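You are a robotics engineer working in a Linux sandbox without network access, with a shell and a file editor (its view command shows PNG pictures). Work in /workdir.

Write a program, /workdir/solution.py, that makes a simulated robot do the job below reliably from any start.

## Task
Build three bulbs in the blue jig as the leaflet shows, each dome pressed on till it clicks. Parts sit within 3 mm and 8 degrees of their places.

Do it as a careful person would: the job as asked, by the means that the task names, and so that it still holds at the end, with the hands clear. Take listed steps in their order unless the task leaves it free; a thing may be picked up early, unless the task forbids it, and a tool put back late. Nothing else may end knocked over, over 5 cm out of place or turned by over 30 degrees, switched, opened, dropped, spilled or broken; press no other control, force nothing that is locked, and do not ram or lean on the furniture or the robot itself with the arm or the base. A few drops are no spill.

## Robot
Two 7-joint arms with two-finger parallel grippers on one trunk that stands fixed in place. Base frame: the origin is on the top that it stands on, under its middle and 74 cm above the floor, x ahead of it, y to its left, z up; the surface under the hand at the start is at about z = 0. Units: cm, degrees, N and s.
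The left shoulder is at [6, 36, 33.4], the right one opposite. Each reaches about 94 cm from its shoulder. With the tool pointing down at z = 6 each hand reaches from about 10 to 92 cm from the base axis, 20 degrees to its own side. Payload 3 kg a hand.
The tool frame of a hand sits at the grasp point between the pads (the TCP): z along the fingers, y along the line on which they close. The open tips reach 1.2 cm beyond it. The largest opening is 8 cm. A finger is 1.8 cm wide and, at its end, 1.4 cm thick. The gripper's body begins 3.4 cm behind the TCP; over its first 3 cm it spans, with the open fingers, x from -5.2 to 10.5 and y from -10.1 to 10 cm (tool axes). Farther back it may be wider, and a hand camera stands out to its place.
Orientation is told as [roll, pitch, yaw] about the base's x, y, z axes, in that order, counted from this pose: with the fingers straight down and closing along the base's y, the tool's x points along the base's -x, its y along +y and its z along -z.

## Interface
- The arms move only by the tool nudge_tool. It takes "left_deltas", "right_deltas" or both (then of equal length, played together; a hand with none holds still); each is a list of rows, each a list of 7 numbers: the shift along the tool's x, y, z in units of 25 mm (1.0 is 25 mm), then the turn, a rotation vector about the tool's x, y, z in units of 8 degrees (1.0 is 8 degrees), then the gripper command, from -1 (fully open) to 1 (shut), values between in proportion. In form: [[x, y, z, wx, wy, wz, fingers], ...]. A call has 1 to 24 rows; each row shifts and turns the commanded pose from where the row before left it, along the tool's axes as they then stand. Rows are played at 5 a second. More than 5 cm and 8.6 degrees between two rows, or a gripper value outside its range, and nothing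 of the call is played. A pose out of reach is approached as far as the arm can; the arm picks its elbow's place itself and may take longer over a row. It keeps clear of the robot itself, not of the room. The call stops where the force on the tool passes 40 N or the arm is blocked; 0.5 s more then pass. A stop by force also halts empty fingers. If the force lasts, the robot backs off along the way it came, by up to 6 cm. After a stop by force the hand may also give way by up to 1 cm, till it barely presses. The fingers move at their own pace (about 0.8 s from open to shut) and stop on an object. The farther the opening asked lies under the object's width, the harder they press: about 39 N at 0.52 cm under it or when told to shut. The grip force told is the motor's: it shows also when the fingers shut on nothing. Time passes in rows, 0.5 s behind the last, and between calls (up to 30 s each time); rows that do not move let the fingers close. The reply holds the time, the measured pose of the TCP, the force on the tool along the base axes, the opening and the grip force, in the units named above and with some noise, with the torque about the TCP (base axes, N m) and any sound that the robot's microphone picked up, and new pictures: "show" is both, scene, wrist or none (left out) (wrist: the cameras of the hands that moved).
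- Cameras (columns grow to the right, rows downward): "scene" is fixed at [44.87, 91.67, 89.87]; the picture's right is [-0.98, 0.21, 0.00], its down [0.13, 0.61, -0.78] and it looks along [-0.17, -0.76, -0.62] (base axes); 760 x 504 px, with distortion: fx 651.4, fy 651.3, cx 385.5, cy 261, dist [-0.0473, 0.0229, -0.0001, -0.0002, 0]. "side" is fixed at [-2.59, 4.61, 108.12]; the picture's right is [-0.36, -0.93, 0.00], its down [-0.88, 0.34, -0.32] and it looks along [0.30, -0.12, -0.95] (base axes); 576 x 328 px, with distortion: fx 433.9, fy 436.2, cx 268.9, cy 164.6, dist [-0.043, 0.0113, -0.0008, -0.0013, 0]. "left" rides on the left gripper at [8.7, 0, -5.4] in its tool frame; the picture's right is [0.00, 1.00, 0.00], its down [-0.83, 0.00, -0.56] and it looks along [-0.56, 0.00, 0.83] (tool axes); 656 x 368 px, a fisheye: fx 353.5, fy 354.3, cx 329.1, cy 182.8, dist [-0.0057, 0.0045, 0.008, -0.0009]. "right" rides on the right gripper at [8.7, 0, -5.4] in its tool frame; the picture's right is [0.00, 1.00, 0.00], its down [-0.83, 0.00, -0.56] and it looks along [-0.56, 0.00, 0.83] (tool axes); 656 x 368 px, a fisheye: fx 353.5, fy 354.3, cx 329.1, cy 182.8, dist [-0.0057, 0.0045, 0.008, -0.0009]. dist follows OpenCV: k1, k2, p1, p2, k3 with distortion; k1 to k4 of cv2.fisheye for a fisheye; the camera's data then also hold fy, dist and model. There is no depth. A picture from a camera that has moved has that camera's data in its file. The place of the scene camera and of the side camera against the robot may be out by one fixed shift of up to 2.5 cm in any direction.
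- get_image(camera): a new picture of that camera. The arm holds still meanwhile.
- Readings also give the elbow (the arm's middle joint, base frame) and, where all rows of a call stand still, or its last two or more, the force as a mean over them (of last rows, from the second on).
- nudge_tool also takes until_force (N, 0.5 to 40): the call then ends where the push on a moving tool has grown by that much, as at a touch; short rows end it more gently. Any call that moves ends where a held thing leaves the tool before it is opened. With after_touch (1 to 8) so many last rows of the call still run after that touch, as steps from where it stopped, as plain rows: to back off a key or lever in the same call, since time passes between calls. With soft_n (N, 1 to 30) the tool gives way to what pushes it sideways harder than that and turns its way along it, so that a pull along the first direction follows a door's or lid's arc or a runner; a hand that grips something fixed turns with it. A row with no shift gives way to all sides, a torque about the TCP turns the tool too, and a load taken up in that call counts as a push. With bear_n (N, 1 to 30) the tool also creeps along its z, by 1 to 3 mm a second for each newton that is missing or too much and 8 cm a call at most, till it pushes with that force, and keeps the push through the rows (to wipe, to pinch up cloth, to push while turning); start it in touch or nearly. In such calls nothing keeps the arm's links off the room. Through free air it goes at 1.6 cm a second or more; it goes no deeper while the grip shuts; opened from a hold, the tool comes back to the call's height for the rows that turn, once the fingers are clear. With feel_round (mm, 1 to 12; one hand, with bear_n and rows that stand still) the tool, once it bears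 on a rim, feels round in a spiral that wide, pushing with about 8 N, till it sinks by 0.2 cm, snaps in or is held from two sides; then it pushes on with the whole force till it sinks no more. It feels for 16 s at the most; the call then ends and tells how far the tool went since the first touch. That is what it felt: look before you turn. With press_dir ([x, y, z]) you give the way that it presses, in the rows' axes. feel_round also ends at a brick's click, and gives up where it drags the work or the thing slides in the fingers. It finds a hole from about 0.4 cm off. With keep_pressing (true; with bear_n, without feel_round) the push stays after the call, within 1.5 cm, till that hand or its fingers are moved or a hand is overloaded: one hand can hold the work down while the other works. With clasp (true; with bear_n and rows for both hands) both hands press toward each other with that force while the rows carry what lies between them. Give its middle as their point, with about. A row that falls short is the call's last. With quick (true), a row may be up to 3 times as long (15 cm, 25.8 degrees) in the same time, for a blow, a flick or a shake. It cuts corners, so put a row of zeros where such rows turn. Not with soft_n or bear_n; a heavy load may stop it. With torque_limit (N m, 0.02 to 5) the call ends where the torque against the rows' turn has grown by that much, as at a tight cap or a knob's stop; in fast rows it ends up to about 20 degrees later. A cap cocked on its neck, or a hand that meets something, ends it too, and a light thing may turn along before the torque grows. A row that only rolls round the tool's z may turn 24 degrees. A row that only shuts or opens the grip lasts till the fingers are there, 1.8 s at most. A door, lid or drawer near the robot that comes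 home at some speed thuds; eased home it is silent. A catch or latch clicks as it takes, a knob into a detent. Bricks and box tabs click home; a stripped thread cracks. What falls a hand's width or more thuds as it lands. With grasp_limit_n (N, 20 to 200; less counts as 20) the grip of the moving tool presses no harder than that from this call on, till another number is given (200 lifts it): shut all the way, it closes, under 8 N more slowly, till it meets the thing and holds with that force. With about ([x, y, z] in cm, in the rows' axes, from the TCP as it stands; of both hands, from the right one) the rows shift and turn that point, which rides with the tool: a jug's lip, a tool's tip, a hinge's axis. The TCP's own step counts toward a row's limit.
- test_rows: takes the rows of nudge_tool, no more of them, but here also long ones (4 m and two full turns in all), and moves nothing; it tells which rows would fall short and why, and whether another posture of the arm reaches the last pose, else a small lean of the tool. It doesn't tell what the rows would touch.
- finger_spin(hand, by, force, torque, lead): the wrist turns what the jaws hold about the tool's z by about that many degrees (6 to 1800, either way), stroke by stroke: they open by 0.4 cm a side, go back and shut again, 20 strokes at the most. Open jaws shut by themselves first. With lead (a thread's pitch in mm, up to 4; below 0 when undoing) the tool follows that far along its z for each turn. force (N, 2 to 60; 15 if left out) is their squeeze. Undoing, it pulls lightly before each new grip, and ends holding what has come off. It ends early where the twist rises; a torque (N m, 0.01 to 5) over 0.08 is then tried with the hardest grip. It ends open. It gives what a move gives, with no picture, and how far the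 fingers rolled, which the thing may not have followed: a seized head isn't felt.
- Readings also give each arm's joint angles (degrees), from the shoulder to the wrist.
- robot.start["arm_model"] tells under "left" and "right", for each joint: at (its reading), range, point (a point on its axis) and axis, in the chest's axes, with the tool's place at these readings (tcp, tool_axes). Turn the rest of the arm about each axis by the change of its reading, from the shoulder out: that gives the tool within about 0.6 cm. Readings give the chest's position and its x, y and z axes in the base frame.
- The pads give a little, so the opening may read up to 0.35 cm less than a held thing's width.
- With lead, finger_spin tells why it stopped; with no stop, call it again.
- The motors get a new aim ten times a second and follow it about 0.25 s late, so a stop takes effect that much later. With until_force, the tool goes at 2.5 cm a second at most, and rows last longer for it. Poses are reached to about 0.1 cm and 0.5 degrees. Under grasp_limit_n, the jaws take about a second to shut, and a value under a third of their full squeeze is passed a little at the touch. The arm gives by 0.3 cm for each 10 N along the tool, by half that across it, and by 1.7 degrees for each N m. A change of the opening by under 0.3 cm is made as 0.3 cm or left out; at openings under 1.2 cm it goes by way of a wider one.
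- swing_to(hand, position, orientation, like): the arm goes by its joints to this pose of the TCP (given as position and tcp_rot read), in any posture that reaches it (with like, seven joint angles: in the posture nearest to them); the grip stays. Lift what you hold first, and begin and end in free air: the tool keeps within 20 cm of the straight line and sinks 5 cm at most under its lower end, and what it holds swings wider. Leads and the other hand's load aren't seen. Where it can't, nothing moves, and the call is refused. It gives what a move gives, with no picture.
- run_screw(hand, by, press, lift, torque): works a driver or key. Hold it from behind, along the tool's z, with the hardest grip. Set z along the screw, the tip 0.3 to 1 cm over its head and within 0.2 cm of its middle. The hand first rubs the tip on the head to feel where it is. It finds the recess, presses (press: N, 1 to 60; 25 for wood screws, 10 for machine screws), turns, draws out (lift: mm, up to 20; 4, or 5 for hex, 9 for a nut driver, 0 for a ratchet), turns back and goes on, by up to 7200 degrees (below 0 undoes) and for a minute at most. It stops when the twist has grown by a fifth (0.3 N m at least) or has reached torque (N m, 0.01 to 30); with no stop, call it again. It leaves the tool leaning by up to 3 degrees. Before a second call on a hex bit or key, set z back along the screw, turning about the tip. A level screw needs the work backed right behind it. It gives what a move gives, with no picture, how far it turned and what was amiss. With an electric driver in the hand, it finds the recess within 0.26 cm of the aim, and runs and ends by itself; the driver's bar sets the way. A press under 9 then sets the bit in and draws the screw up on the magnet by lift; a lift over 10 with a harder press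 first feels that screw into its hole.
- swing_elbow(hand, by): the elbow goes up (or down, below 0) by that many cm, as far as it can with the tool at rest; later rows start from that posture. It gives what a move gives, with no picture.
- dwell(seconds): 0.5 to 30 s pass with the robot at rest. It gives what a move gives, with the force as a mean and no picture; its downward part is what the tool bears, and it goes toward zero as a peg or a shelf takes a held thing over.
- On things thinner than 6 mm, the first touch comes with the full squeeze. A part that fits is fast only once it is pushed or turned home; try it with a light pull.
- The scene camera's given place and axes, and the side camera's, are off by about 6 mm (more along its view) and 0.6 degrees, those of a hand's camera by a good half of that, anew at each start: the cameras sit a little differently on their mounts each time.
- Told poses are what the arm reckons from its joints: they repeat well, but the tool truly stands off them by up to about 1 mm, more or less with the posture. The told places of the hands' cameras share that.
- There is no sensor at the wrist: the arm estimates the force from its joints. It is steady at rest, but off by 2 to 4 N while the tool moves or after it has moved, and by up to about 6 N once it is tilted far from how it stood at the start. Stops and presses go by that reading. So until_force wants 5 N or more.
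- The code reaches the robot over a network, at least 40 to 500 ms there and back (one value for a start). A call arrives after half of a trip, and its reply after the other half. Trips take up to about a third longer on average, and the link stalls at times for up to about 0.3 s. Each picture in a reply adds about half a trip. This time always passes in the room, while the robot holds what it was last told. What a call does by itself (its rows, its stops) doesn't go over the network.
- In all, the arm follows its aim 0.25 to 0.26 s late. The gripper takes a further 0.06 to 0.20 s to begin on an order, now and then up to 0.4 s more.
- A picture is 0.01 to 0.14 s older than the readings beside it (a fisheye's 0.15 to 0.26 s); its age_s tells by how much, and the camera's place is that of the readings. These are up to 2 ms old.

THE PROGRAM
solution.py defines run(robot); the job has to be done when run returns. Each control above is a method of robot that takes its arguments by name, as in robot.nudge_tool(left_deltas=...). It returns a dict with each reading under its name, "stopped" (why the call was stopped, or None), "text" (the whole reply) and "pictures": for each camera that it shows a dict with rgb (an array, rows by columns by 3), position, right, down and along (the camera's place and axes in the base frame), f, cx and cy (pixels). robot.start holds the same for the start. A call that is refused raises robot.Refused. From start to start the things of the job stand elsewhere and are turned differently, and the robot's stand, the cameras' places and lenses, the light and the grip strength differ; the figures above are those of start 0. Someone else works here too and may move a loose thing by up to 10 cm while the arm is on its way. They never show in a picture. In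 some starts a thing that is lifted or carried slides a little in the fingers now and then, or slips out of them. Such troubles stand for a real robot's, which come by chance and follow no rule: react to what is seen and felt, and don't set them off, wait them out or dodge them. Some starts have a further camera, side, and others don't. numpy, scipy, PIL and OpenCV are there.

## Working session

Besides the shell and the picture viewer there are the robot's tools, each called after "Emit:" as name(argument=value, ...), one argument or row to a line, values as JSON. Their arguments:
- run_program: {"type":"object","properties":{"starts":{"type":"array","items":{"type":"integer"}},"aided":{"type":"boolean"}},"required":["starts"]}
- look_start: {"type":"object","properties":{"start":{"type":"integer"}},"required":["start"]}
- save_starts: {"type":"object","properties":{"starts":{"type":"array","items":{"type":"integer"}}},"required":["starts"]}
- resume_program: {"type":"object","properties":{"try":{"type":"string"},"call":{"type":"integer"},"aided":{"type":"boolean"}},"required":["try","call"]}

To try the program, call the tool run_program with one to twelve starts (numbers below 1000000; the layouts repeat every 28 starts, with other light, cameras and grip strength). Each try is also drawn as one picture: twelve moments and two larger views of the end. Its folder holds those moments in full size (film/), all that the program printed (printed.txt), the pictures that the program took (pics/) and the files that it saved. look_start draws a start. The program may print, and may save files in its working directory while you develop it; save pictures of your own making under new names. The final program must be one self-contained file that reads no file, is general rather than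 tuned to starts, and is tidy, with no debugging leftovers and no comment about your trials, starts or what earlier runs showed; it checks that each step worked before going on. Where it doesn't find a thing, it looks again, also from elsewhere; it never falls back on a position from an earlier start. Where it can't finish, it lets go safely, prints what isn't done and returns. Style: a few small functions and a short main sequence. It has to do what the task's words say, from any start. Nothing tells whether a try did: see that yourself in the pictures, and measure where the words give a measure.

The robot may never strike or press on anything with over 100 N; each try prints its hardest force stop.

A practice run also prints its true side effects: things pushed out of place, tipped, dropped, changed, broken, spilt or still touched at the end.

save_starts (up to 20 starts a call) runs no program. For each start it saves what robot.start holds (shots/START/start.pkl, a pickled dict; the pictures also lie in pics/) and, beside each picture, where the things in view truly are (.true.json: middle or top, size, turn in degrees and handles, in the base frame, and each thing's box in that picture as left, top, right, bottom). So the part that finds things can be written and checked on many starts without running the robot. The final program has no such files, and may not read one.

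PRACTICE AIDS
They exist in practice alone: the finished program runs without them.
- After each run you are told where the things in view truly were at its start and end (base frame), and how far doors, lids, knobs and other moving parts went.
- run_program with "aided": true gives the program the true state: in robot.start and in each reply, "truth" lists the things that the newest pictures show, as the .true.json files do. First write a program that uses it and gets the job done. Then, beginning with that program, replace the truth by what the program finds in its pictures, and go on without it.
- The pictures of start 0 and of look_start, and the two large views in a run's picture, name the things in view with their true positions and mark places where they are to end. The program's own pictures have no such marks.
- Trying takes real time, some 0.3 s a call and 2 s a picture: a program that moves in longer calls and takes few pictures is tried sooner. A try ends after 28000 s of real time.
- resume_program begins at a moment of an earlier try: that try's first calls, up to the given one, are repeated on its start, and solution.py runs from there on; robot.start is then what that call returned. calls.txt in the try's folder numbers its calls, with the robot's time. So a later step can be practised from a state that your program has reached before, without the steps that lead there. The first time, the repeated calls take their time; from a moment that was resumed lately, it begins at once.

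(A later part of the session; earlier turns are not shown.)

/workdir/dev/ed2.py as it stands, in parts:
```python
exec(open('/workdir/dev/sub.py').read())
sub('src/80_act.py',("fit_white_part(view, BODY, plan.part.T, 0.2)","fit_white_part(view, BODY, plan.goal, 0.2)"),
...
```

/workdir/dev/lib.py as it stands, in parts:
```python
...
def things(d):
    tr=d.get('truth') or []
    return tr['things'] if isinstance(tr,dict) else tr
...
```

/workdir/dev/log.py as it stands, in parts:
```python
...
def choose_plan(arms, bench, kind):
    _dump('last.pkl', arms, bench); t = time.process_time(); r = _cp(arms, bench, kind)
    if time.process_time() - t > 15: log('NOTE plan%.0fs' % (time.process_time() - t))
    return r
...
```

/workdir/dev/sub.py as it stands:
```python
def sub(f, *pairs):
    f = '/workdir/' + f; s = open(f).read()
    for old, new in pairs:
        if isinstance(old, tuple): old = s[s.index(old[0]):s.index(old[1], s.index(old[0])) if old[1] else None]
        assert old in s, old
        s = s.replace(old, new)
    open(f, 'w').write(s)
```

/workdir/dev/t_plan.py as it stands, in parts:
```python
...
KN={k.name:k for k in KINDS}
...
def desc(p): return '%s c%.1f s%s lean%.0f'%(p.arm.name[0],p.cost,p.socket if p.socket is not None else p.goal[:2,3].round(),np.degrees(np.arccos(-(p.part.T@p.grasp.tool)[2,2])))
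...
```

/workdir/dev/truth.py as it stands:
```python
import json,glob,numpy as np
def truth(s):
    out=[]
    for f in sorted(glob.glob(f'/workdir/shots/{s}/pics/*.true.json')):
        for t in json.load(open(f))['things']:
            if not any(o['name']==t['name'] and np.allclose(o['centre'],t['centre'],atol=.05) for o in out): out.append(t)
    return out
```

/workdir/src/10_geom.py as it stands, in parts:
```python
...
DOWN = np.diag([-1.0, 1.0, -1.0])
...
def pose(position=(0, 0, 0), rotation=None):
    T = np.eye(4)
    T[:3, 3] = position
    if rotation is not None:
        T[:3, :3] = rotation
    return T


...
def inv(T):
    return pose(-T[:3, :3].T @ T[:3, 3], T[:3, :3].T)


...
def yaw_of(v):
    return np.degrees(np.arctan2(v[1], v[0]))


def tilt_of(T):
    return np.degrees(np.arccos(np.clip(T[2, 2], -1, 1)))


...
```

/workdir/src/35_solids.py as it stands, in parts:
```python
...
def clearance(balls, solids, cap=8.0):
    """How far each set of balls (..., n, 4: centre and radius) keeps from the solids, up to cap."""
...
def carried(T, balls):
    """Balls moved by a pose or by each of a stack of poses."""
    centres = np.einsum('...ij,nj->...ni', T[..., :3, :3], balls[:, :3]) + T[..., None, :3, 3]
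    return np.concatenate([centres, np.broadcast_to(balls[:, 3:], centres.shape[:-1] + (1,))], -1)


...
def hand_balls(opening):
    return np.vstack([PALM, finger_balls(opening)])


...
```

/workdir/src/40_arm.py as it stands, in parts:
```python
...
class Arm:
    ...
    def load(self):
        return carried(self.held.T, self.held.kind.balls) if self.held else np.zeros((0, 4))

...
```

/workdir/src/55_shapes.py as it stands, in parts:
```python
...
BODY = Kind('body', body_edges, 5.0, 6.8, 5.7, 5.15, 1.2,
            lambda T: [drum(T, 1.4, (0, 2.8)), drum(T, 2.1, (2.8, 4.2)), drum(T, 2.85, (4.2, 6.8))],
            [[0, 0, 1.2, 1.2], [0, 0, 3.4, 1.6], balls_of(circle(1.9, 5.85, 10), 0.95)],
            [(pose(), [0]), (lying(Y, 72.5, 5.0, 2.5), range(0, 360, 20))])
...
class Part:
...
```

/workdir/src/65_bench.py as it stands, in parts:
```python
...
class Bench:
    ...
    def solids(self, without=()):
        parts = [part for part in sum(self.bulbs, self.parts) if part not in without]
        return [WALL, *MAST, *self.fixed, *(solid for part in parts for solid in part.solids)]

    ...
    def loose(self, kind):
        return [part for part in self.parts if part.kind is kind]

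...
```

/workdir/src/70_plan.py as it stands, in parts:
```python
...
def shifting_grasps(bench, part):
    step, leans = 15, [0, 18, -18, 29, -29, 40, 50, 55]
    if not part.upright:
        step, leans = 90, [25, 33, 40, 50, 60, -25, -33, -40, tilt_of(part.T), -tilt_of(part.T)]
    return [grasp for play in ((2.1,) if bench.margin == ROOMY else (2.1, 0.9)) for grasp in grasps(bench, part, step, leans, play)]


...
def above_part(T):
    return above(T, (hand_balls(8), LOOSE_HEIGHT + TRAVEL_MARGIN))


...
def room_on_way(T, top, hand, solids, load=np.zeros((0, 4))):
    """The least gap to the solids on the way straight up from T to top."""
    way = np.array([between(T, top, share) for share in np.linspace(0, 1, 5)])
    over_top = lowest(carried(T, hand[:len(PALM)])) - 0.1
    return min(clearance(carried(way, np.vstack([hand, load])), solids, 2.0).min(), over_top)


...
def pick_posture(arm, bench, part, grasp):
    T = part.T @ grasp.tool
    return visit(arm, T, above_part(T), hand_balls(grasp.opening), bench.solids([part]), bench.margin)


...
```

```bash
cd /workdir && cat dev/t_plan.py dev/lib.py dev/odd.py dev/sub.py | cut -c1-220
```

```text
exec(open('/workdir/dev/lib.py').read()); exec(open('/workdir/dev/mock.py').read()); exec(open('/workdir/dev/truth.py').read())
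KN={k.name:k for k in KINDS}
def load(s):
    f=sorted(glob.glob(f'/workdir/runs/*_start{s}/bench.pkl'))[-1]
    d=pickle.load(open(f,'rb')); b=Bench()
    for k in 'jig tray fixed screens seen'.split(): setattr(b,k,d[k])
    b.parts=[Part(KN[n],T,m,dd) for n,T,m,dd in d['parts']]
    if abs(b.fixed[4][1][0]-14.6)<.01: b.fixed[4:5]=[box(b.jig, (-12.5, 12.5), (-3, 3), (0, JIG_TOP)),*[drum(b.jig @ pose(x * X), 0.5, (0, 0.55)) for x in (-13.55, 13.55)]]
    m=Mock(s); reading=dict(m.start)
    arms=L,R=Arm(m,reading,'left'),Arm(m,reading,'right'); L.other,R.other=R,L
    for a in arms: a.park(Bench().solids())
    return arms,b,d
def desc(p): return '%s c%.1f s%s lean%.0f'%(p.arm.name[0],p.cost,p.socket if p.socket is not None else p.goal[:2,3].round(),np.degrees(np.arccos(-(p.part.T@p.grasp.tool)[2,2])))
if __name__=='__main__':
  for s in map(int,sys.argv[1:]):
    arms,b,d=load(s); out=[]; t0=time.process_time()
    for kind in KINDS:
      for _ in range(12):
        if not b.open_sockets(kind): break
        t=time.process_time()
        p=choose_plan(arms,b,kind); dt=time.process_time()-t; dt=' %.0fs'%dt if dt>8 else ''
        if p is None:
            part=b.loose(kind)[0]; out.append('FAIL %s%s%s socks%s'%(kind.name,part.middle[:2].round(),dt,b.open_sockets(kind))); b.parts.remove(part); k=b.open_sockets(kind)[0]; part.T=b.seat(kind,k); b.bulbs[k].append(
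        lean=round(180-tilt_of(p.grasp.tool))
        out.append(p.part.kind.name[:2]+('' if p.socket is not None else '%s>%s'%(p.part.middle[:2].round(),p.goal[:2,3].round())).replace('.','').replace('  ',' ').replace('[ ','[')+p.arm.name[0].upper()+'%.0f'%p.cost+(
        p.part.T=p.goal; p.part.moved=True
        if p.socket is not None: b.parts.remove(p.part); p.part.T=b.seat(kind,p.socket); b.bulbs[p.socket].append(p.part)
    print(s%28,b.jig[1,3].round(),' '.join(out),'%.0fs'%(time.process_time()-t0),flush=True)
import pickle, time, glob, json, sys, os
for _f in sorted(glob.glob('/workdir/src/*.py')): exec(compile(open(_f).read(), _f, 'exec'))
np.set_printoptions(precision=2, suppress=True, linewidth=200)
def loadview(f, off=None):
    d = pickle.load(open(f, 'rb')); v = View(d['pic'], tool=pose(d['p'], d['R'])); v.d = d
    if off is not None: v.T = v.told @ twist(off)
    return v
def draw(view, pts, centre=None, size=200, s=4, gain=1.0, col=None):
    im = np.clip(view.rgb[:, :, ::-1] * gain, 0, 255).astype(np.uint8)
    px = [view.project(p) if p.shape[-1] == 3 else p for p in pts]
    c = np.concatenate([p.reshape(-1, 2) for p in px]).mean(0) if centre is None else view.project(centre)
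    w, h = (size, size) if np.isscalar(size) else size
    o = np.round(c - [w / 2, h / 2])
    M = np.array([[s, 0, -o[0] * s], [0, s, -o[1] * s]], float)
    im = cv2.warpAffine(im, M, (int(w * s), int(h * s)), flags=cv2.INTER_CUBIC)
    cols = [(0, 0, 255), (0, 255, 0), (255, 255, 0), (255, 0, 255), (0, 255, 255), (255, 128, 0)]
    for i, p in enumerate(px):
        for q in p.reshape(-1, 2): cv2.circle(im, tuple(int(a) for a in np.round((q - o) * s * 4)), 4, cols[i % 6], -1, cv2.LINE_AA, 2)
    return im[::-1, ::-1].copy()
def sheet(ims, cols, out='/workdir/dev/m1.png'):
    h = max(i.shape[0] for i in ims); w = max(i.shape[1] for i in ims)
    ims = [cv2.copyMakeBorder(i, 0, h - i.shape[0], 0, w - i.shape[1], 0) for i in ims]
    while len(ims) % cols: ims.append(ims[0] * 0)
    cv2.imwrite(out, np.vstack([np.hstack(ims[i:i + cols]) for i in range(0, len(ims), cols)]))
def mkview(d, off=None):
    v = View(d['pic']); v.tool = pose(d['p'], d['R']); v.d = d
    if off is not None: v.T = v.told @ twist(off)
    if 'w' in d: hide_fingers(v, v.tool, d['w'])
    return v
def loadview(f, off=None): return mkview(pickle.load(open(f, 'rb')), off)
def show_edges(v, shape, T, size=260, s=2.5, gain=1.0, centre=None):
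    e = shape(apply(inv(T), v.eye)); P = apply(T, e[:, 0]); ok = v.shows(v.project(P))
    return draw(v, [P[~ok], P[ok]], size=size, s=s, gain=gain, centre=centre)
def things(d):
    tr=d.get('truth') or []
    return tr['things'] if isinstance(tr,dict) else tr
def runview(run, n, mount=True):
    d = pickle.load(open(sorted(glob.glob(f'/workdir/runs/*{run}/v{n:03d}.pkl'))[-1], 'rb')); v = mkview(d)
    if mount: v.T = v.told @ d['mount']
    return v
"""Only the picks where something unusual happened. usage: odd.py RUN"""
import subprocess, sys, re
out = subprocess.run(['python3', '/workdir/dev/brief.py', *sys.argv[1:]], capture_output=True, text=True).stdout
head = ''
for l in out.splitlines():
    if l.startswith('=='): head = l[3:]; shifts = 0; continue
    shifts += ' sN ' in l
    rel = [abs(int(x)) for m in re.findall(r'REL\[([^\]]*)\]', l) for x in m.split()[:2] if x != 'nan']
    odd = '<' in l or 'recover' in l or len(re.findall('REL', l)) > 1 or max(rel, default=0) > 16 or 'THUD' in l or 'NOTE' in l or 'plan' in l or '?' in l or re.search(r' m0\.[0-4]', l) or re.search(r' t-?[4-9]( |$)', l[
    if odd and not l.startswith('end'): print(head[-3:], l[:230])
    if l.startswith('end'): print(head[-3:], l.split()[1], 'shifts', shifts)
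def sub(f, *pairs):
    f = '/workdir/' + f; s = open(f).read()
    for old, new in pairs:
        if isinstance(old, tuple): old = s[s.index(old[0]):s.index(old[1], s.index(old[0])) if old[1] else None]
        assert old in s, old
        s = s.replace(old, new)
    open(f, 'w').write(s)
```

```bash
cd /workdir && for s in 120 124; do grep -n -B7 "missed the plate" runs/022_start$s/log.txt | cut -c1-190 | head -12; n=$(grep "missed the plate" runs/022_start$s/log.txt | head -1 | awk '{print $1}'); awk -v n=$n '$1>=n-3 && $1<=n+1' runs/022_start$s/trace.txt | cut -c1-170; done
```

```text
30-  70  134.7  recover  
31-  73  139.8    search   [body driver plate dome] [ 25.13 -46.14  11.91] 36
32-  73  139.8  inspect   <plate [ 21.48 -44.22   0.02] yaw0 tilt0.0 m1.00 d21>
33-  76  146.0    pic 16 r T[ 25.22 -46.26  11.96][  8.2  33.8 -27. ]
34-  76  146.0  pick  <plan right <plate [ 21.46 -44.2    0.  ] yaw0 tilt0.0 m1.00 d21> cost16.4 sockNone goal[ 32.   -80.94   0.  ] g[ 10.  39. -29.]>
35-  80  153.5    pic 17 r T[ 21.75 -44.46  10.33][ 10.5  39.2 -28.9]
36-  80  153.5    REFIT plate True moved [ 0.04  0.02 -0.01] err [-0.    0.02 -0.01] tilt 0.0/0 yaw 0/109.0
37:  83  160.4    STUCK the fingers have missed the plate
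  80  153.5 pick r get_i  T[ 21.75 -44.46  10.33][ 10.5  39.2 -28.9] w3.30 F [ 0. -1.  2.]   
  81  154.5 pick r nudge n1 g3.30  T[ 21.89 -44.4   10.33][ 10.5  39.2 -28.9] w3.30 F [ 2. -2.  0.]   
  82  158.4 pick r nudge n9 g3.30 until=8 T[ 21.77 -44.41   1.86][ 10.6  39.3 -28.8] w3.30 F [ 2. -1.  1.]   
  83  160.4 pick r nudge n1 g0.00 grasp=25 T[ 21.77 -44.4    1.86][ 10.5  39.2 -28.9] w0.00 F [ 2. -1.  1.]   
  84  161.2 recover l nudge n1 g8.00 grasp=25 T[15.91 92.09 54.34][ 13.9 -16.6  79. ] w8.00 F [ 0. -0. -2.]   
124- 269  423.9  ===== plate [0, 0, 3, 3]
125- 269  423.9  inspect   <plate [ 19.16 -25.42  -0.01] yaw0 tilt0.0 m0.87 d27>
126- 269  423.9    REFUSED swing_to left from T[ 29.13 -21.77  13.39][  0.2   0.  -89. ] [ 68.   27.6   0.2 111.2  -0.3  41.2 -20.6] to [ 23.18 -26.79  15.87] [38.22 50.74 40.56 81.29 -3.02 
127- 274  429.5    pic 42 l T[ 23.2  -26.8   11.85][  5.3  33.8 -17.4]
128- 274  429.5  pick  <plan left <plate [ 19.17 -25.36   0.02] yaw0 tilt0.0 m1.00 d21> cost3.6 sock1 goal[ 29.23 -12.98   7.1 ] g[ -19.  -11. -119.]>
129- 279  437.3    pic 43 l T[ 19.3 -25.2  10.3][ -18.7  -10.8 -118.8]
130- 279  437.3    REFIT plate True moved [-0.04  0.   -0.03] err [-0.07  0.14 -0.  ] tilt 0.0/0 yaw -0/77.0
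131: 282  443.8    STUCK the fingers have missed the plate
 279  437.3 pick l get_i  T[ 19.3 -25.2  10.3][ -18.7  -10.8 -118.8] w3.30 F [-1.  1. -0.]   
 280  438.3 pick l nudge n1 g3.30  T[ 19.3 -25.2  10.3][ -18.6  -10.9 -118.7] w3.30 F [-1.  1. -0.]   
 281  442.2 pick l nudge n9 g3.30 until=8 T[ 19.21 -25.18   1.79][ -18.7  -11.  -118.7] w3.30 F [-2. -0.  1.]   
 282  443.8 pick l nudge n1 g0.00 grasp=25 T[ 19.21 -25.18   1.8 ][ -18.7  -11.  -118.7] w0.00 F [-2. -0.  1.]   
 283  444.5 recover l nudge n1 g0.00 grasp=25 T[ 19.21 -25.18   1.8 ][ -18.7  -11.  -118.7] w0.00 F [-2. -0.  1.]   
```

```bash
cd /workdir && cat > dev/t_dz.py <<'EOF'
"""Heights at which domes stopped while being lowered in: fingertip height, and true foot."""
exec(open('/workdir/dev/lib.py').read())
import re
for d in sorted(glob.glob('/workdir/runs/02[1-9]_start*')):
    if sys.argv[1:] and d.split('/')[-1][:3] not in sys.argv[1:]: continue
    calls=[]; f=open(d+'/calls.pkl','rb')
    try:
        while True: calls.append(pickle.load(f))
    except EOFError: pass
    out=[]
    for i,(c,a,r) in enumerate(calls):
        if c=='nudge_tool' and a.get('until_force')==6:
            n='left' if 'left_deltas' in a else 'right'
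            w=r[n+'_width']
            if not 5.2<w<5.9: continue
            T=pose(r[n+'_position'],Rotation.from_euler('xyz',r[n+'_tcp_rot'],True).as_matrix()@DOWN)
            if not 8.6<T[2,3]<11: continue
            tip=T[2,3]-np.abs(T[2,:3])@[0.9,0,1.2]
            again=calls[i+1][1].get('grasp_limit_n') is None
            tr=things(r); t=min([t for t in tr if t['name'].endswith('dome')],key=lambda t:np.linalg.norm(np.array(t['centre'])-T[:3,3]),default=None)
            out.append('%s%.2f/%s%s'%('L' if tilt_of(T)<170 else '',tip,'%.1f'%(t['centre'][2]-2.05) if t else '?','*' if again else ''))
    print(d[-3:],' '.join(out))
EOF
python3 dev/t_dz.py
```

```text
100 
106 8.03/7.5 8.03/7.5 L8.03/7.5
109 7.86/0.1* 7.84/0.1* 7.86/0.1* 7.85/0.1* 7.85/0.1* 7.86/0.1* 8.19/7.8 L8.07/7.5 8.04/7.5
t84 8.14/7.6 8.21/7.6 8.20/7.6 8.12/7.6 8.15/7.6 8.20/7.6 8.11/7.6 8.19/7.6 8.24/7.8 8.16/7.6 8.13/7.5 8.18/7.8 8.15/7.6 8.31/7.6 8.21/7.8 8.23/7.6 8.20/7.6 8.20/7.8 8.18/7.6 8.23/7.6 8.20/7.8 8.12/7.6 8.19/7.6
t93 8.22/7.8 8.23/7.6 8.15/7.8 8.08/7.5 L8.21/7.8 L8.09/7.6 L8.02/7.6 8.08/7.6 8.16/7.8 8.35/7.8 8.15/7.5
t94 8.22/7.8 8.22/7.6 8.19/7.6 8.25/7.8 8.18/7.6 8.16/7.6 8.26/7.8* 8.13/7.6 8.19/7.6 8.23/7.8 8.02/7.5 L8.14/7.8 L8.13/7.6* L8.12/7.8* L8.26/7.9* L8.17/7.8* L8.22/7.8* L8.16/7.8* L8.27/7.9* L8.06/7.6* 8.22/7.8 8.17/7.6 8.22/7.8 8.12/7.8 8.24/7.6 8.22/7.8 8.07/7.5 8.04/7.5
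t95 8.11/7.6 8.15/7.8 8.30/7.8
t97 8.08/7.5 8.13/7.6 8.20/7.6 8.17/7.6 8.06/7.5
112 8.09/7.5 8.08/7.5 8.03/7.5
113 
114 8.01/7.5 8.24/7.8* 8.07/7.6 8.04/7.5
115 8.02/7.5 L8.02/7.5 8.03/7.5
116 8.00/7.5 8.02/7.5 8.04/7.5
117 8.02/7.5 8.01/7.5 8.04/7.5
118 8.03/7.5 8.04/7.5 8.04/7.6* 8.02/7.6* 8.10/7.6* 8.06/7.6* 8.04/7.6* 8.04/7.6* 8.27/7.9* 8.12/7.8* 8.02/7.5
119 7.99/7.5 7.96/7.5 L7.98/7.6* L7.97/7.6* L8.02/7.8* L7.97/7.6* L7.99/7.6* L8.00/7.6* L8.02/7.8* L7.99/7.8* 7.99/7.5
120 8.02/7.5 8.03/7.5 8.03/7.5
124 L7.99/7.5 8.06/7.5 8.04/7.5
127 8.03/7.5 8.03/7.5 8.02/7.5
128 
```

```bash
cd /workdir && cat >> dev/lib.py <<'EOF'
def calls_of(run):
    f=open(sorted(glob.glob(f'/workdir/runs/*{run}/calls.pkl'))[-1],'rb'); out=[]
    try:
        while True: out.append(pickle.load(f))
    except EOFError: return out
EOF
cat > dev/t_x.py <<'EOF'
exec(open('/workdir/dev/lib.py').read())
for run,rng,near in (('start120',range(78,90),(21.5,-44.2)),('start124',range(277,290),(19.2,-25.3))):
    c=calls_of(run)
    for i in rng:
        tr=things(c[i][2])
        print(run,i+1,c[i][0],[(t['centre'],t.get('tilt')) for t in tr if t['name'].endswith('plate') and np.hypot(t['centre'][0]-near[0],t['centre'][1]-near[1])<12])
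EOF
python3 dev/t_x.py; sed -n 38,48p runs/022_start120/log.txt | cut -c1-160; sed -n 132,142p runs/022_start124/log.txt | cut -c1-160
```

```text
start120 79 dwell [([21.5, -44.2, 0.7], 0)]
start120 80 get_image [([21.5, -44.2, 0.7], 0)]
start120 81 nudge_tool [([21.5, -44.2, 0.7], 0)]
start120 82 nudge_tool [([22.5, -37.2, 0.7], 0)]
start120 83 nudge_tool [([22.5, -37.2, 0.7], 0)]
start120 84 nudge_tool [([22.5, -37.2, 0.7], 0)]
start120 85 nudge_tool [([22.5, -37.2, 0.7], 0)]
start120 86 nudge_tool [([22.5, -37.2, 0.7], 0)]
start120 87 swing_to [([22.5, -37.2, 0.7], 0)]
start120 88 dwell [([22.5, -37.2, 0.7], 0)]
start120 89 get_image [([22.5, -37.2, 0.7], 0)]
start120 90 swing_to [([22.5, -37.2, 0.7], 0)]
start124 278 dwell [([19.2, -25.5, 0.7], 0)]
start124 279 get_image [([19.2, -25.5, 0.7], 0)]
start124 280 nudge_tool [([19.2, -25.5, 0.7], 0)]
start124 281 nudge_tool [([22.7, -29.7, 0.7], 0)]
start124 282 nudge_tool [([22.7, -29.7, 0.7], 0)]
start124 283 nudge_tool [([22.7, -29.7, 0.7], 0)]
start124 284 nudge_tool [([22.7, -29.7, 0.7], 0)]
start124 285 nudge_tool [([22.7, -29.7, 0.7], 0)]
start124 286 swing_to [([22.7, -29.7, 0.7], 0)]
start124 287 swing_to [([22.7, -29.7, 0.7], 0)]
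start124 288 dwell [([22.7, -29.7, 0.7], 0)]
start124 289 get_image [([22.7, -29.7, 0.7], 0)]
start124 290 swing_to [([22.7, -29.7, 0.7], 0)]
  83  160.4  recover  
  86  163.8    search   [body driver plate dome] [ 21.77 -44.4    1.86] 36
  86  163.8  inspect   <plate [ 21.5  -44.18  -0.01] yaw0 tilt0.0 m1.00 d21>
  89  170.1    pic 18 r T[ 25.23 -46.19  11.92][  8.2  33.8 -27.1]
  89  170.1  inspect   <driver [ 16.52 -51.18   0.  ] yaw-130 tilt0.0 m0.90 d23>
  93  179.6    pic 19 r T[ 20.29 -56.62  12.16][ 22.   42.6 -52. ]
  93  179.6  pick  <plan right <driver [ 16.4  -51.13   0.  ] yaw-131 tilt0.0 m0.94 d22> cost17.6 sockNone goal[ 32.   -80.94   0.  ] g[-2. 18. 15.]>
  98  191.5    pic 20 r T[ 16.34 -51.32  10.25][  18.2   11.4 -114.9]
  98  191.5    REFIT driver True moved [ 0.02 -0.04  0.  ] err [-0.08  0.03  0.  ] tilt 0.0/0 yaw -129/-131.0
 103  200.6  REFUSED swing_to right from T[ 18.83 -59.42  17.15][   9.7  -11.4 -122.7] [ -72.9   -7.7   -2.3  155.  -158.5  -26.9 -150.7] to [ 32.18 -80.89   8.
 103  200.6  REFUSED swing_to right from T[ 18.83 -59.42  17.15][   9.7  -11.4 -122.7] [ -72.9   -7.7   -2.3  155.  -158.5  -26.9 -150.7] to [ 32.71 -78.9   16.
 282  443.8  recover  
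 285  447.8    search   [body driver plate dome] [ 19.21 -25.18   1.8 ] 36
 285  447.8  inspect   <plate [ 19.13 -25.36  -0.  ] yaw-0 tilt0.0 m1.00 d21>
 289  454.3    pic 44 l T[ 23.16 -26.75  11.88][  5.3  33.8 -17.4]
 289  454.3  inspect   <plate [ 29.66 -34.75  -0.01] yaw0 tilt0.0 m1.00 d45>
 292  457.3    pic 45 l T[ 33.65 -33.46  11.84][-5.4 34.  17.7]
 292  457.3  inspect   <plate [ 22.65 -29.56  -0.01] yaw0 tilt0.0 m1.00 d23>
 295  460.9    pic 46 l T[ 26.74 -30.77  11.9 ][  4.6  34.  -15.3]
 295  460.9  pick  <plan left <plate [ 22.69 -29.56   0.02] yaw0 tilt0.0 m1.00 d21> cost4.5 sock2 goal[ 29.21 -21.78   7.1 ] g[ -26.   -3. -163.]>
 299  467.9    pic 47 l T[ 22.87 -29.45  10.28][ -25.8   -3.7 -162.9]
 299  467.9    REFIT plate True moved [-0.02  0.   -0.01] err [-0.03  0.15  0.01] tilt 0.0/0 yaw -0/76.0
```

```bash
cd /workdir && python3 - <<'EOF'
exec(open('/workdir/dev/sub.py').read())
sub('dev/t_plan.py',
 ("def load(s):\n    f=sorted(glob.glob(f'/workdir/runs/*_start{s}/bench.pkl'))[-1]","def load(s,name='bench'):\n    f=sorted(glob.glob(f'/workdir/runs/*_start{s}/{name}.pkl'))[-1]"),
 ("    if abs(b.fixed[4]","    b.bulbs=[[Part(KN[n],T,m,dd) for n,T,m,dd in bu] for bu in d.get('bulbs',[[],[],[]])]\n    if abs(b.fixed[4]"))
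EOF
cat > dev/t_x.py <<'EOF'
import sys; sys.argv=sys.argv[:1]
exec(open('/workdir/dev/t_plan.py').read())
arms,b,d=load(113,'last')
print(b.jig[:2,3], b.tray[:2,3], yaw_of(b.tray[:3,0]))
for p in b.parts: print(p.kind.name,p.middle,round(tilt_of(p.T)),round(yaw_of(p.T[:3,2])))
print([[p.kind.name for p in x] for x in b.bulbs], [len(f) for f in d['failed']])
t=time.time(); p=choose_plan(arms,b,BODY); print(p and desc(p), time.time()-t)
EOF
python3 dev/t_x.py; tail -22 runs/022_start113/log.txt | cut -c1-180; ls runs/022_start113 | head -8
```

```text
[ 29.2  -22.97] [29.   5.5] -89.99999999999999
dome [ 41.5  -41.35   1.15] 0 -153
plate [ 19.99 -53.9    0.14] 0 -106
driver [ 46.63 -20.92   1.5 ] 0 0
driver [28.03  6.61  2.1 ] 0 0
driver [ 9.29 14.41  1.5 ] 0 0
dome [ 15.36 -23.4    1.15] 0 54
plate [ 19.1  -32.52   0.12] 0 -168
body [32.03 26.18  2.49] 73 8
dome [ 46.   -60.97   1.15] 0 0
plate [46.   13.03  0.15] 0 0
[['body'], ['body'], []] [0, 0]
r c16.1 s[ 40. -73.] lean18 2.908581018447876
 245  541.8    pic 40 r T[ 35.02 -42.27  12.92][  3.6  34.  -11.8]
 245  541.8  inspect   <dome [ 24.32 -43.12  -0.  ] yaw-0 tilt0.0 m1.00 d23>
 248  553.0    pic 41 r T[ 28.19 -44.66  12.89][  6.6  34.  -20.6]
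 248  553.0  pick  <plan right <dome [ 24.31 -43.13   0.01] yaw-0 tilt0.0 m1.00 d22> cost12.8 sockNone goal[ 46.   -60.97   0.  ] g[ 12.  15. -74.]>
 254  571.8    pic 42 r T[ 24.31 -43.17  10.28][ 11.7  15.1 -74.5]
 254  571.8    REFIT dome True moved [0.02 0.01 0.01] err [ 0.03  0.08 -0.04] tilt 0.0/0 yaw -0/58.0
 259  583.5  REFUSED swing_to right from T[ 44.94 -43.38  20.06][ 28.7  -8.7 -74.4] [-101.5   33.3   91.4  136.2  153.2  -27.5  -97.6] to [ 46.   -60.97  17.78] [-32.1    9.31  -1.
 259  583.5  REFUSED swing_to right from T[ 44.94 -43.38  20.06][ 28.7  -8.7 -74.4] [-101.5   33.3   91.4  136.2  153.2  -27.5  -97.6] to [ 58.21 -56.52  14.84] [-66.8   21.31  45.
 263  591.9  set_down  <plan right <dome [ 24.33 -43.12   0.01] yaw-0 tilt0.0 m1.00 d22> cost12.8 sockNone goal[ 46.   -60.97   0.  ] g[ 12.  15. -74.]>
 265  593.2    pic 43 r T[ 45.97 -60.98   8.77][  7.   17.  -44.8]
 265  593.2    HELD dome m1.00 w5.59 prior err [ 0.07 -0.02  0.02] err [0.06 0.   0.05] tilt 0.2/0 yaw 30/88.0
 268  599.9    ! row 8   F by as muc  [ 46.01 -61.04   1.92] w 5.59 foot -0.03
 270  602.9  inspect   <plate [ 40.23 -25.31  -0.01] yaw-0 tilt0.0 m0.87 d28>
 274  613.4    pic 44 r T[ 44.24 -24.09  11.87][-5.2 34.1 16.9]
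 274  613.4  pick  <plan left <plate [ 40.23 -25.28   0.01] yaw-0 tilt0.0 m1.00 d21> cost4.6 sockNone goal[46.   13.03  0.  ] g[  0.  -0. -60.]>
 281  634.6    pic 45 l T[ 40.22 -25.25  10.14][  0.    0.  -59.9]
 281  634.6    REFIT plate True moved [-0.07 -0.2  -0.02] err [-0.04 -0.18 -0.01] tilt 0.0/0 yaw -0/-142.0
 287  648.0  set_down  <plan left <plate [ 40.16 -25.48  -0.01] yaw-0 tilt0.0 m1.00 d21> cost4.6 sockNone goal[46.   13.03  0.  ] g[  0.  -0. -60.]>
 289  649.3    pic 46 l T[46.03 13.01  8.69][  0.    0.  -29.8]
 289  649.3    HELD plate m0.98 w1.08 prior err [-0.16 -0.   -0.05] err [-0.15 -0.2   0.09] tilt 0.7/0 yaw 30/-108.0
 292  656.4    ! row 8  F by as much  [46.15 13.21  1.61] w 1.08 foot -0.17
 299  675.0  real 801.8118433952332 cpu 153.897879944
bench.pkl
calls.pkl
calls.txt
film
film.png
last.pkl
log.txt
pics
```

```bash
cd /workdir && cat > dev/t_x.py <<'EOF'
import sys; sys.argv=sys.argv[:1]
exec(open('/workdir/dev/t_plan.py').read())
arms,b,d=load(113,'last')
part=b.loose(BODY)[0]
print(part.T.round(2))
for g in shifting_grasps(b,part):
    T=part.T@g.tool
    print(T[:3,3],T[:3,2],'cam',T[:3,0],[round(float(pick_posture(a,b,part,g)[1]),1) for a in arms],'room %.2f'%room_on_way(T,above_part(T),hand_balls(g.opening),b.solids([part])))
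EOF
python3 dev/t_x.py; grep -n "body" runs/022_start113/log.txt | tail -8 | cut -c1-170
```

```text
[[ 0.29 -0.14  0.95 27.31]
 [ 0.04  0.99  0.13 25.51]
 [-0.96 -0.    0.3   1.01]
 [ 0.    0.    0.    1.  ]]
[33.56 26.4   2.97] [-0.73 -0.1  -0.67] cam [-0.67 -0.09  0.74] [inf, inf] room -1.50
[33.59 26.4   2.98] [-0.63 -0.09 -0.77] cam [-0.76 -0.11  0.64] [inf, inf] room -1.52
[33.59 26.4   2.98] [-0.54 -0.08 -0.84] cam [-0.83 -0.12  0.54] [inf, inf] room -1.53
[33.32 26.36  2.9 ] [ 0. -0. -1.] cam [-0.99 -0.14 -0.  ] [inf, inf] room -1.45
[33.56 26.4   2.97] [-0.73 -0.1  -0.67] cam [ 0.67  0.09 -0.74] [inf, inf] room -1.50
[33.59 26.4   2.98] [-0.63 -0.09 -0.77] cam [ 0.76  0.11 -0.64] [inf, inf] room -1.52
[33.59 26.4   2.98] [-0.54 -0.08 -0.84] cam [ 0.83  0.12 -0.54] [inf, inf] room -1.53
[33.56 26.39  2.97] [-0.38 -0.05 -0.92] cam [ 0.91  0.13 -0.39] [inf, inf] room -1.52
[33.48 26.38  2.95] [-0.22 -0.03 -0.98] cam [ 0.97  0.14 -0.22] [inf, inf] room -1.50
[33.32 26.36  2.9 ] [ 0. -0. -1.] cam [0.99 0.14 0.  ] [inf, inf] room -1.45
92: 196  427.9  insert  <plan left <body [42.56  3.26 -0.06] yaw4 tilt0.0 m0.92 d21> cost1.7 sock1 goal[ 29.2  -22.97   1.2 ] g[  0.   0. -15.]>
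94: 198  429.2    HELD body m0.85 w5.67 prior err [-0.02 -0.07  0.09] err [-0.18  0.02  0.07] tilt 0.7/1 yaw -90/89.0
97: 203  437.6  check  <plan left <body [ 29.2  -22.97   1.2 ] yaw-90 tilt0.0 m0.92 d21> cost1.7 sock1 goal[ 29.16 -23.12   1.2 ] g[  0.   0. -15.]>
100: 206  441.5  inspect   <body [26.66 21.45 -0.03] yaw0 tilt0.0 m0.94 d43>
103: 209  451.3  pick  <plan right <body [26.61 21.28 -0.09] yaw68 tilt0.0 m0.94 d21> cost5.4 sock2 goal[ 29.18 -31.77   1.2 ] g[ -0.  -0. -15.]>
105: 216  472.1    REFIT body True moved [-0.04  0.24 -0.05] err [-0.04  0.03 -0.14] tilt 0.0/0 yaw 68/66.0
108: 224  485.4    search   [body driver plate dome] [26.65 21.5  14.1 ] 36
118: 241  529.0    search   [body driver plate dome] [ 30.85 -41.41   4.02] 36
```

```bash
cd /workdir && sed -n 103,118p runs/022_start113/log.txt | cut -c1-150; cat > dev/t_x.py <<'EOF'
import sys; sys.argv=sys.argv[:1]
exec(open('/workdir/dev/t_plan.py').read())
arms,b,d=load(113,'last')
part=b.loose(BODY)[0]
g=shifting_grasps(b,part)[3]; T=part.T@g.tool
for s in b.solids([part]):
    c=clearance(carried(T,hand_balls(g.opening)),[s])
    if c<1: print(inv(s[0])[:3,3],s[1],c)
EOF
python3 dev/t_x.py
```

```text
 209  451.3  pick  <plan right <body [26.61 21.28 -0.09] yaw68 tilt0.0 m0.94 d21> cost5.4 sock2 goal[ 29.18 -31.77   1.2 ] g[ -0.  -0. -15.]>
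 216  472.1    pic 36 r T[26.6  21.33 10.17][ 0.1  0.  52.9]
 216  472.1    REFIT body True moved [-0.04  0.24 -0.05] err [-0.04  0.03 -0.14] tilt 0.0/0 yaw 68/66.0
 220  479.8    ! row 3   the held thing left the tool; the comma  [26.61 21.5  10.12] w 4.48 foot 3.73
 221  481.5  recover  
 224  485.4    search   [body driver plate dome] [26.65 21.5  14.1 ] 36
 227  489.1      pic 37 r T[30.16 22.32 28.26][-3.  33.9 10.5]
 227  489.1  inspect   <dome [ 30.97 -41.44  -0.  ] yaw0 tilt0.0 m1.00 d46>
 231  502.4    pic 38 r T[ 35.13 -42.39  12.93][  3.6  34.3 -11.9]
 231  502.4  pick  <plan right <dome [ 30.89 -41.37   0.01] yaw0 tilt0.0 m1.00 d22> cost9.4 sockNone goal[ 46.   -68.97   0.  ] g[  0.   0. -45.]>
 236  519.9    pic 39 r T[ 30.89 -41.34  10.2 ][ -0.1   0.  -45.2]
 236  519.9    REFIT dome True moved [ 0.    0.01 -0.  ] err [-0.01  0.04 -0.05] tilt 0.0/0 yaw -0/59.0
 238  525.2    ! row 8   F by as muc  [ 30.85 -41.41   4.02] w 7.99 
 238  525.2    STUCK something is in the way to the dome
 238  525.2  recover  
 241  529.0    search   [body driver plate dome] [ 30.85 -41.41   4.02] 36
[32.   35.5   1.55] [7.25 5.75 1.55] -1.451125267381257
```

View /workdir/runs/022_start113/film.png

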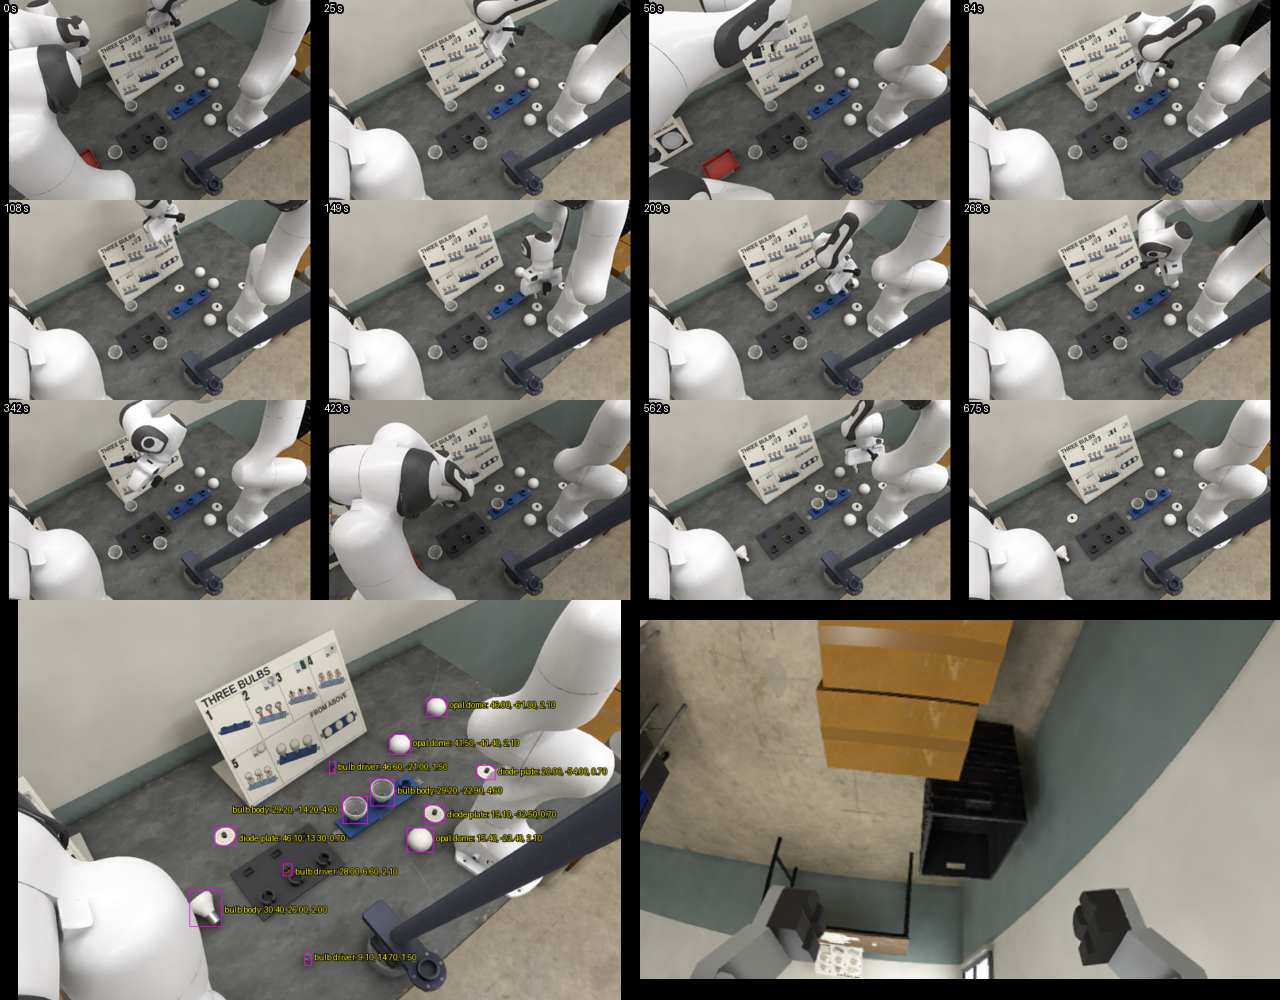

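```bash
cd /workdir && cat > dev/t_x.py <<'EOF'
import sys; sys.argv=sys.argv[:1]
exec(open('/workdir/dev/t_plan.py').read())
seen=set()
for run in ['start113','start112','start114','start118','start120','start124']:
    c=calls_of(run); got=None
    for x in c:
        for t in things(x[2]):
            if 'scrap' in t['name']: got=t
            if t['name'] not in seen: seen.add(t['name']); print(t['name'],t.get('size'))
    d=pickle.load(open(glob.glob(f'/workdir/runs/022_{run}/bench.pkl')[0],'rb'))
    print(run,got and (got['centre'],got['size'],got.get('yaw')),[(inv(s[0])[:2,3],2*s[1],round(yaw_of(s[0][0,:3]))) for s in d['fixed'] if len(s[1])==3 and abs(s[1][2]-1.55)<.01])
EOF
python3 dev/t_x.py
```

```text
bulb body [5.7, 5.7, 6.8]
bulb driver [1.6, 0.9, 3.0]
diode plate [5.1, 5.1, 1.4]
opal dome [5.9, 5.9, 4.1]
leaflet [42.0, 19.3, 26.5]
frosted lens [4.7, 4.7, 1.3]
screw barrel [5.8, 5.8, 6.6]
spotlight body [6.2, 6.2, 7.6]
scrap tray [13.0, 10.0, 3.0]
start113 ([32.2, 36.0, 1.5], [13.0, 10.0, 3.0], -90.0) [(array([32. , 35.5]), array([14.5, 11.5,  3.1]), 90)]
start112 ([32.2, 46.0, 1.5], [13.0, 10.0, 3.0], -90.0) [(array([32. , 45.5]), array([14.5, 11.5,  3.1]), 90)]
start114 ([32.2, 66.0, 1.5], [13.0, 10.0, 3.0], -90.0) [(array([32., 66.]), array([14.5, 11.5,  3.1]), 90)]
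start118 ([32.2, 16.0, 1.5], [13.0, 10.0, 3.0], -90.0) [(array([32. , 15.5]), array([14.5, 11.5,  3.1]), 90)]
start120 ([32.2, 16.0, 1.5], [13.0, 10.0, 3.0], -90.0) [(array([31., 13.]), array([10.69, 13.52,  3.1 ]), 45)]
start124 ([32.2, 46.0, 1.5], [13.0, 10.0, 3.0], -90.0) [(array([32.  , 45.75]), array([15. , 11.5,  3.1]), 90)]
```

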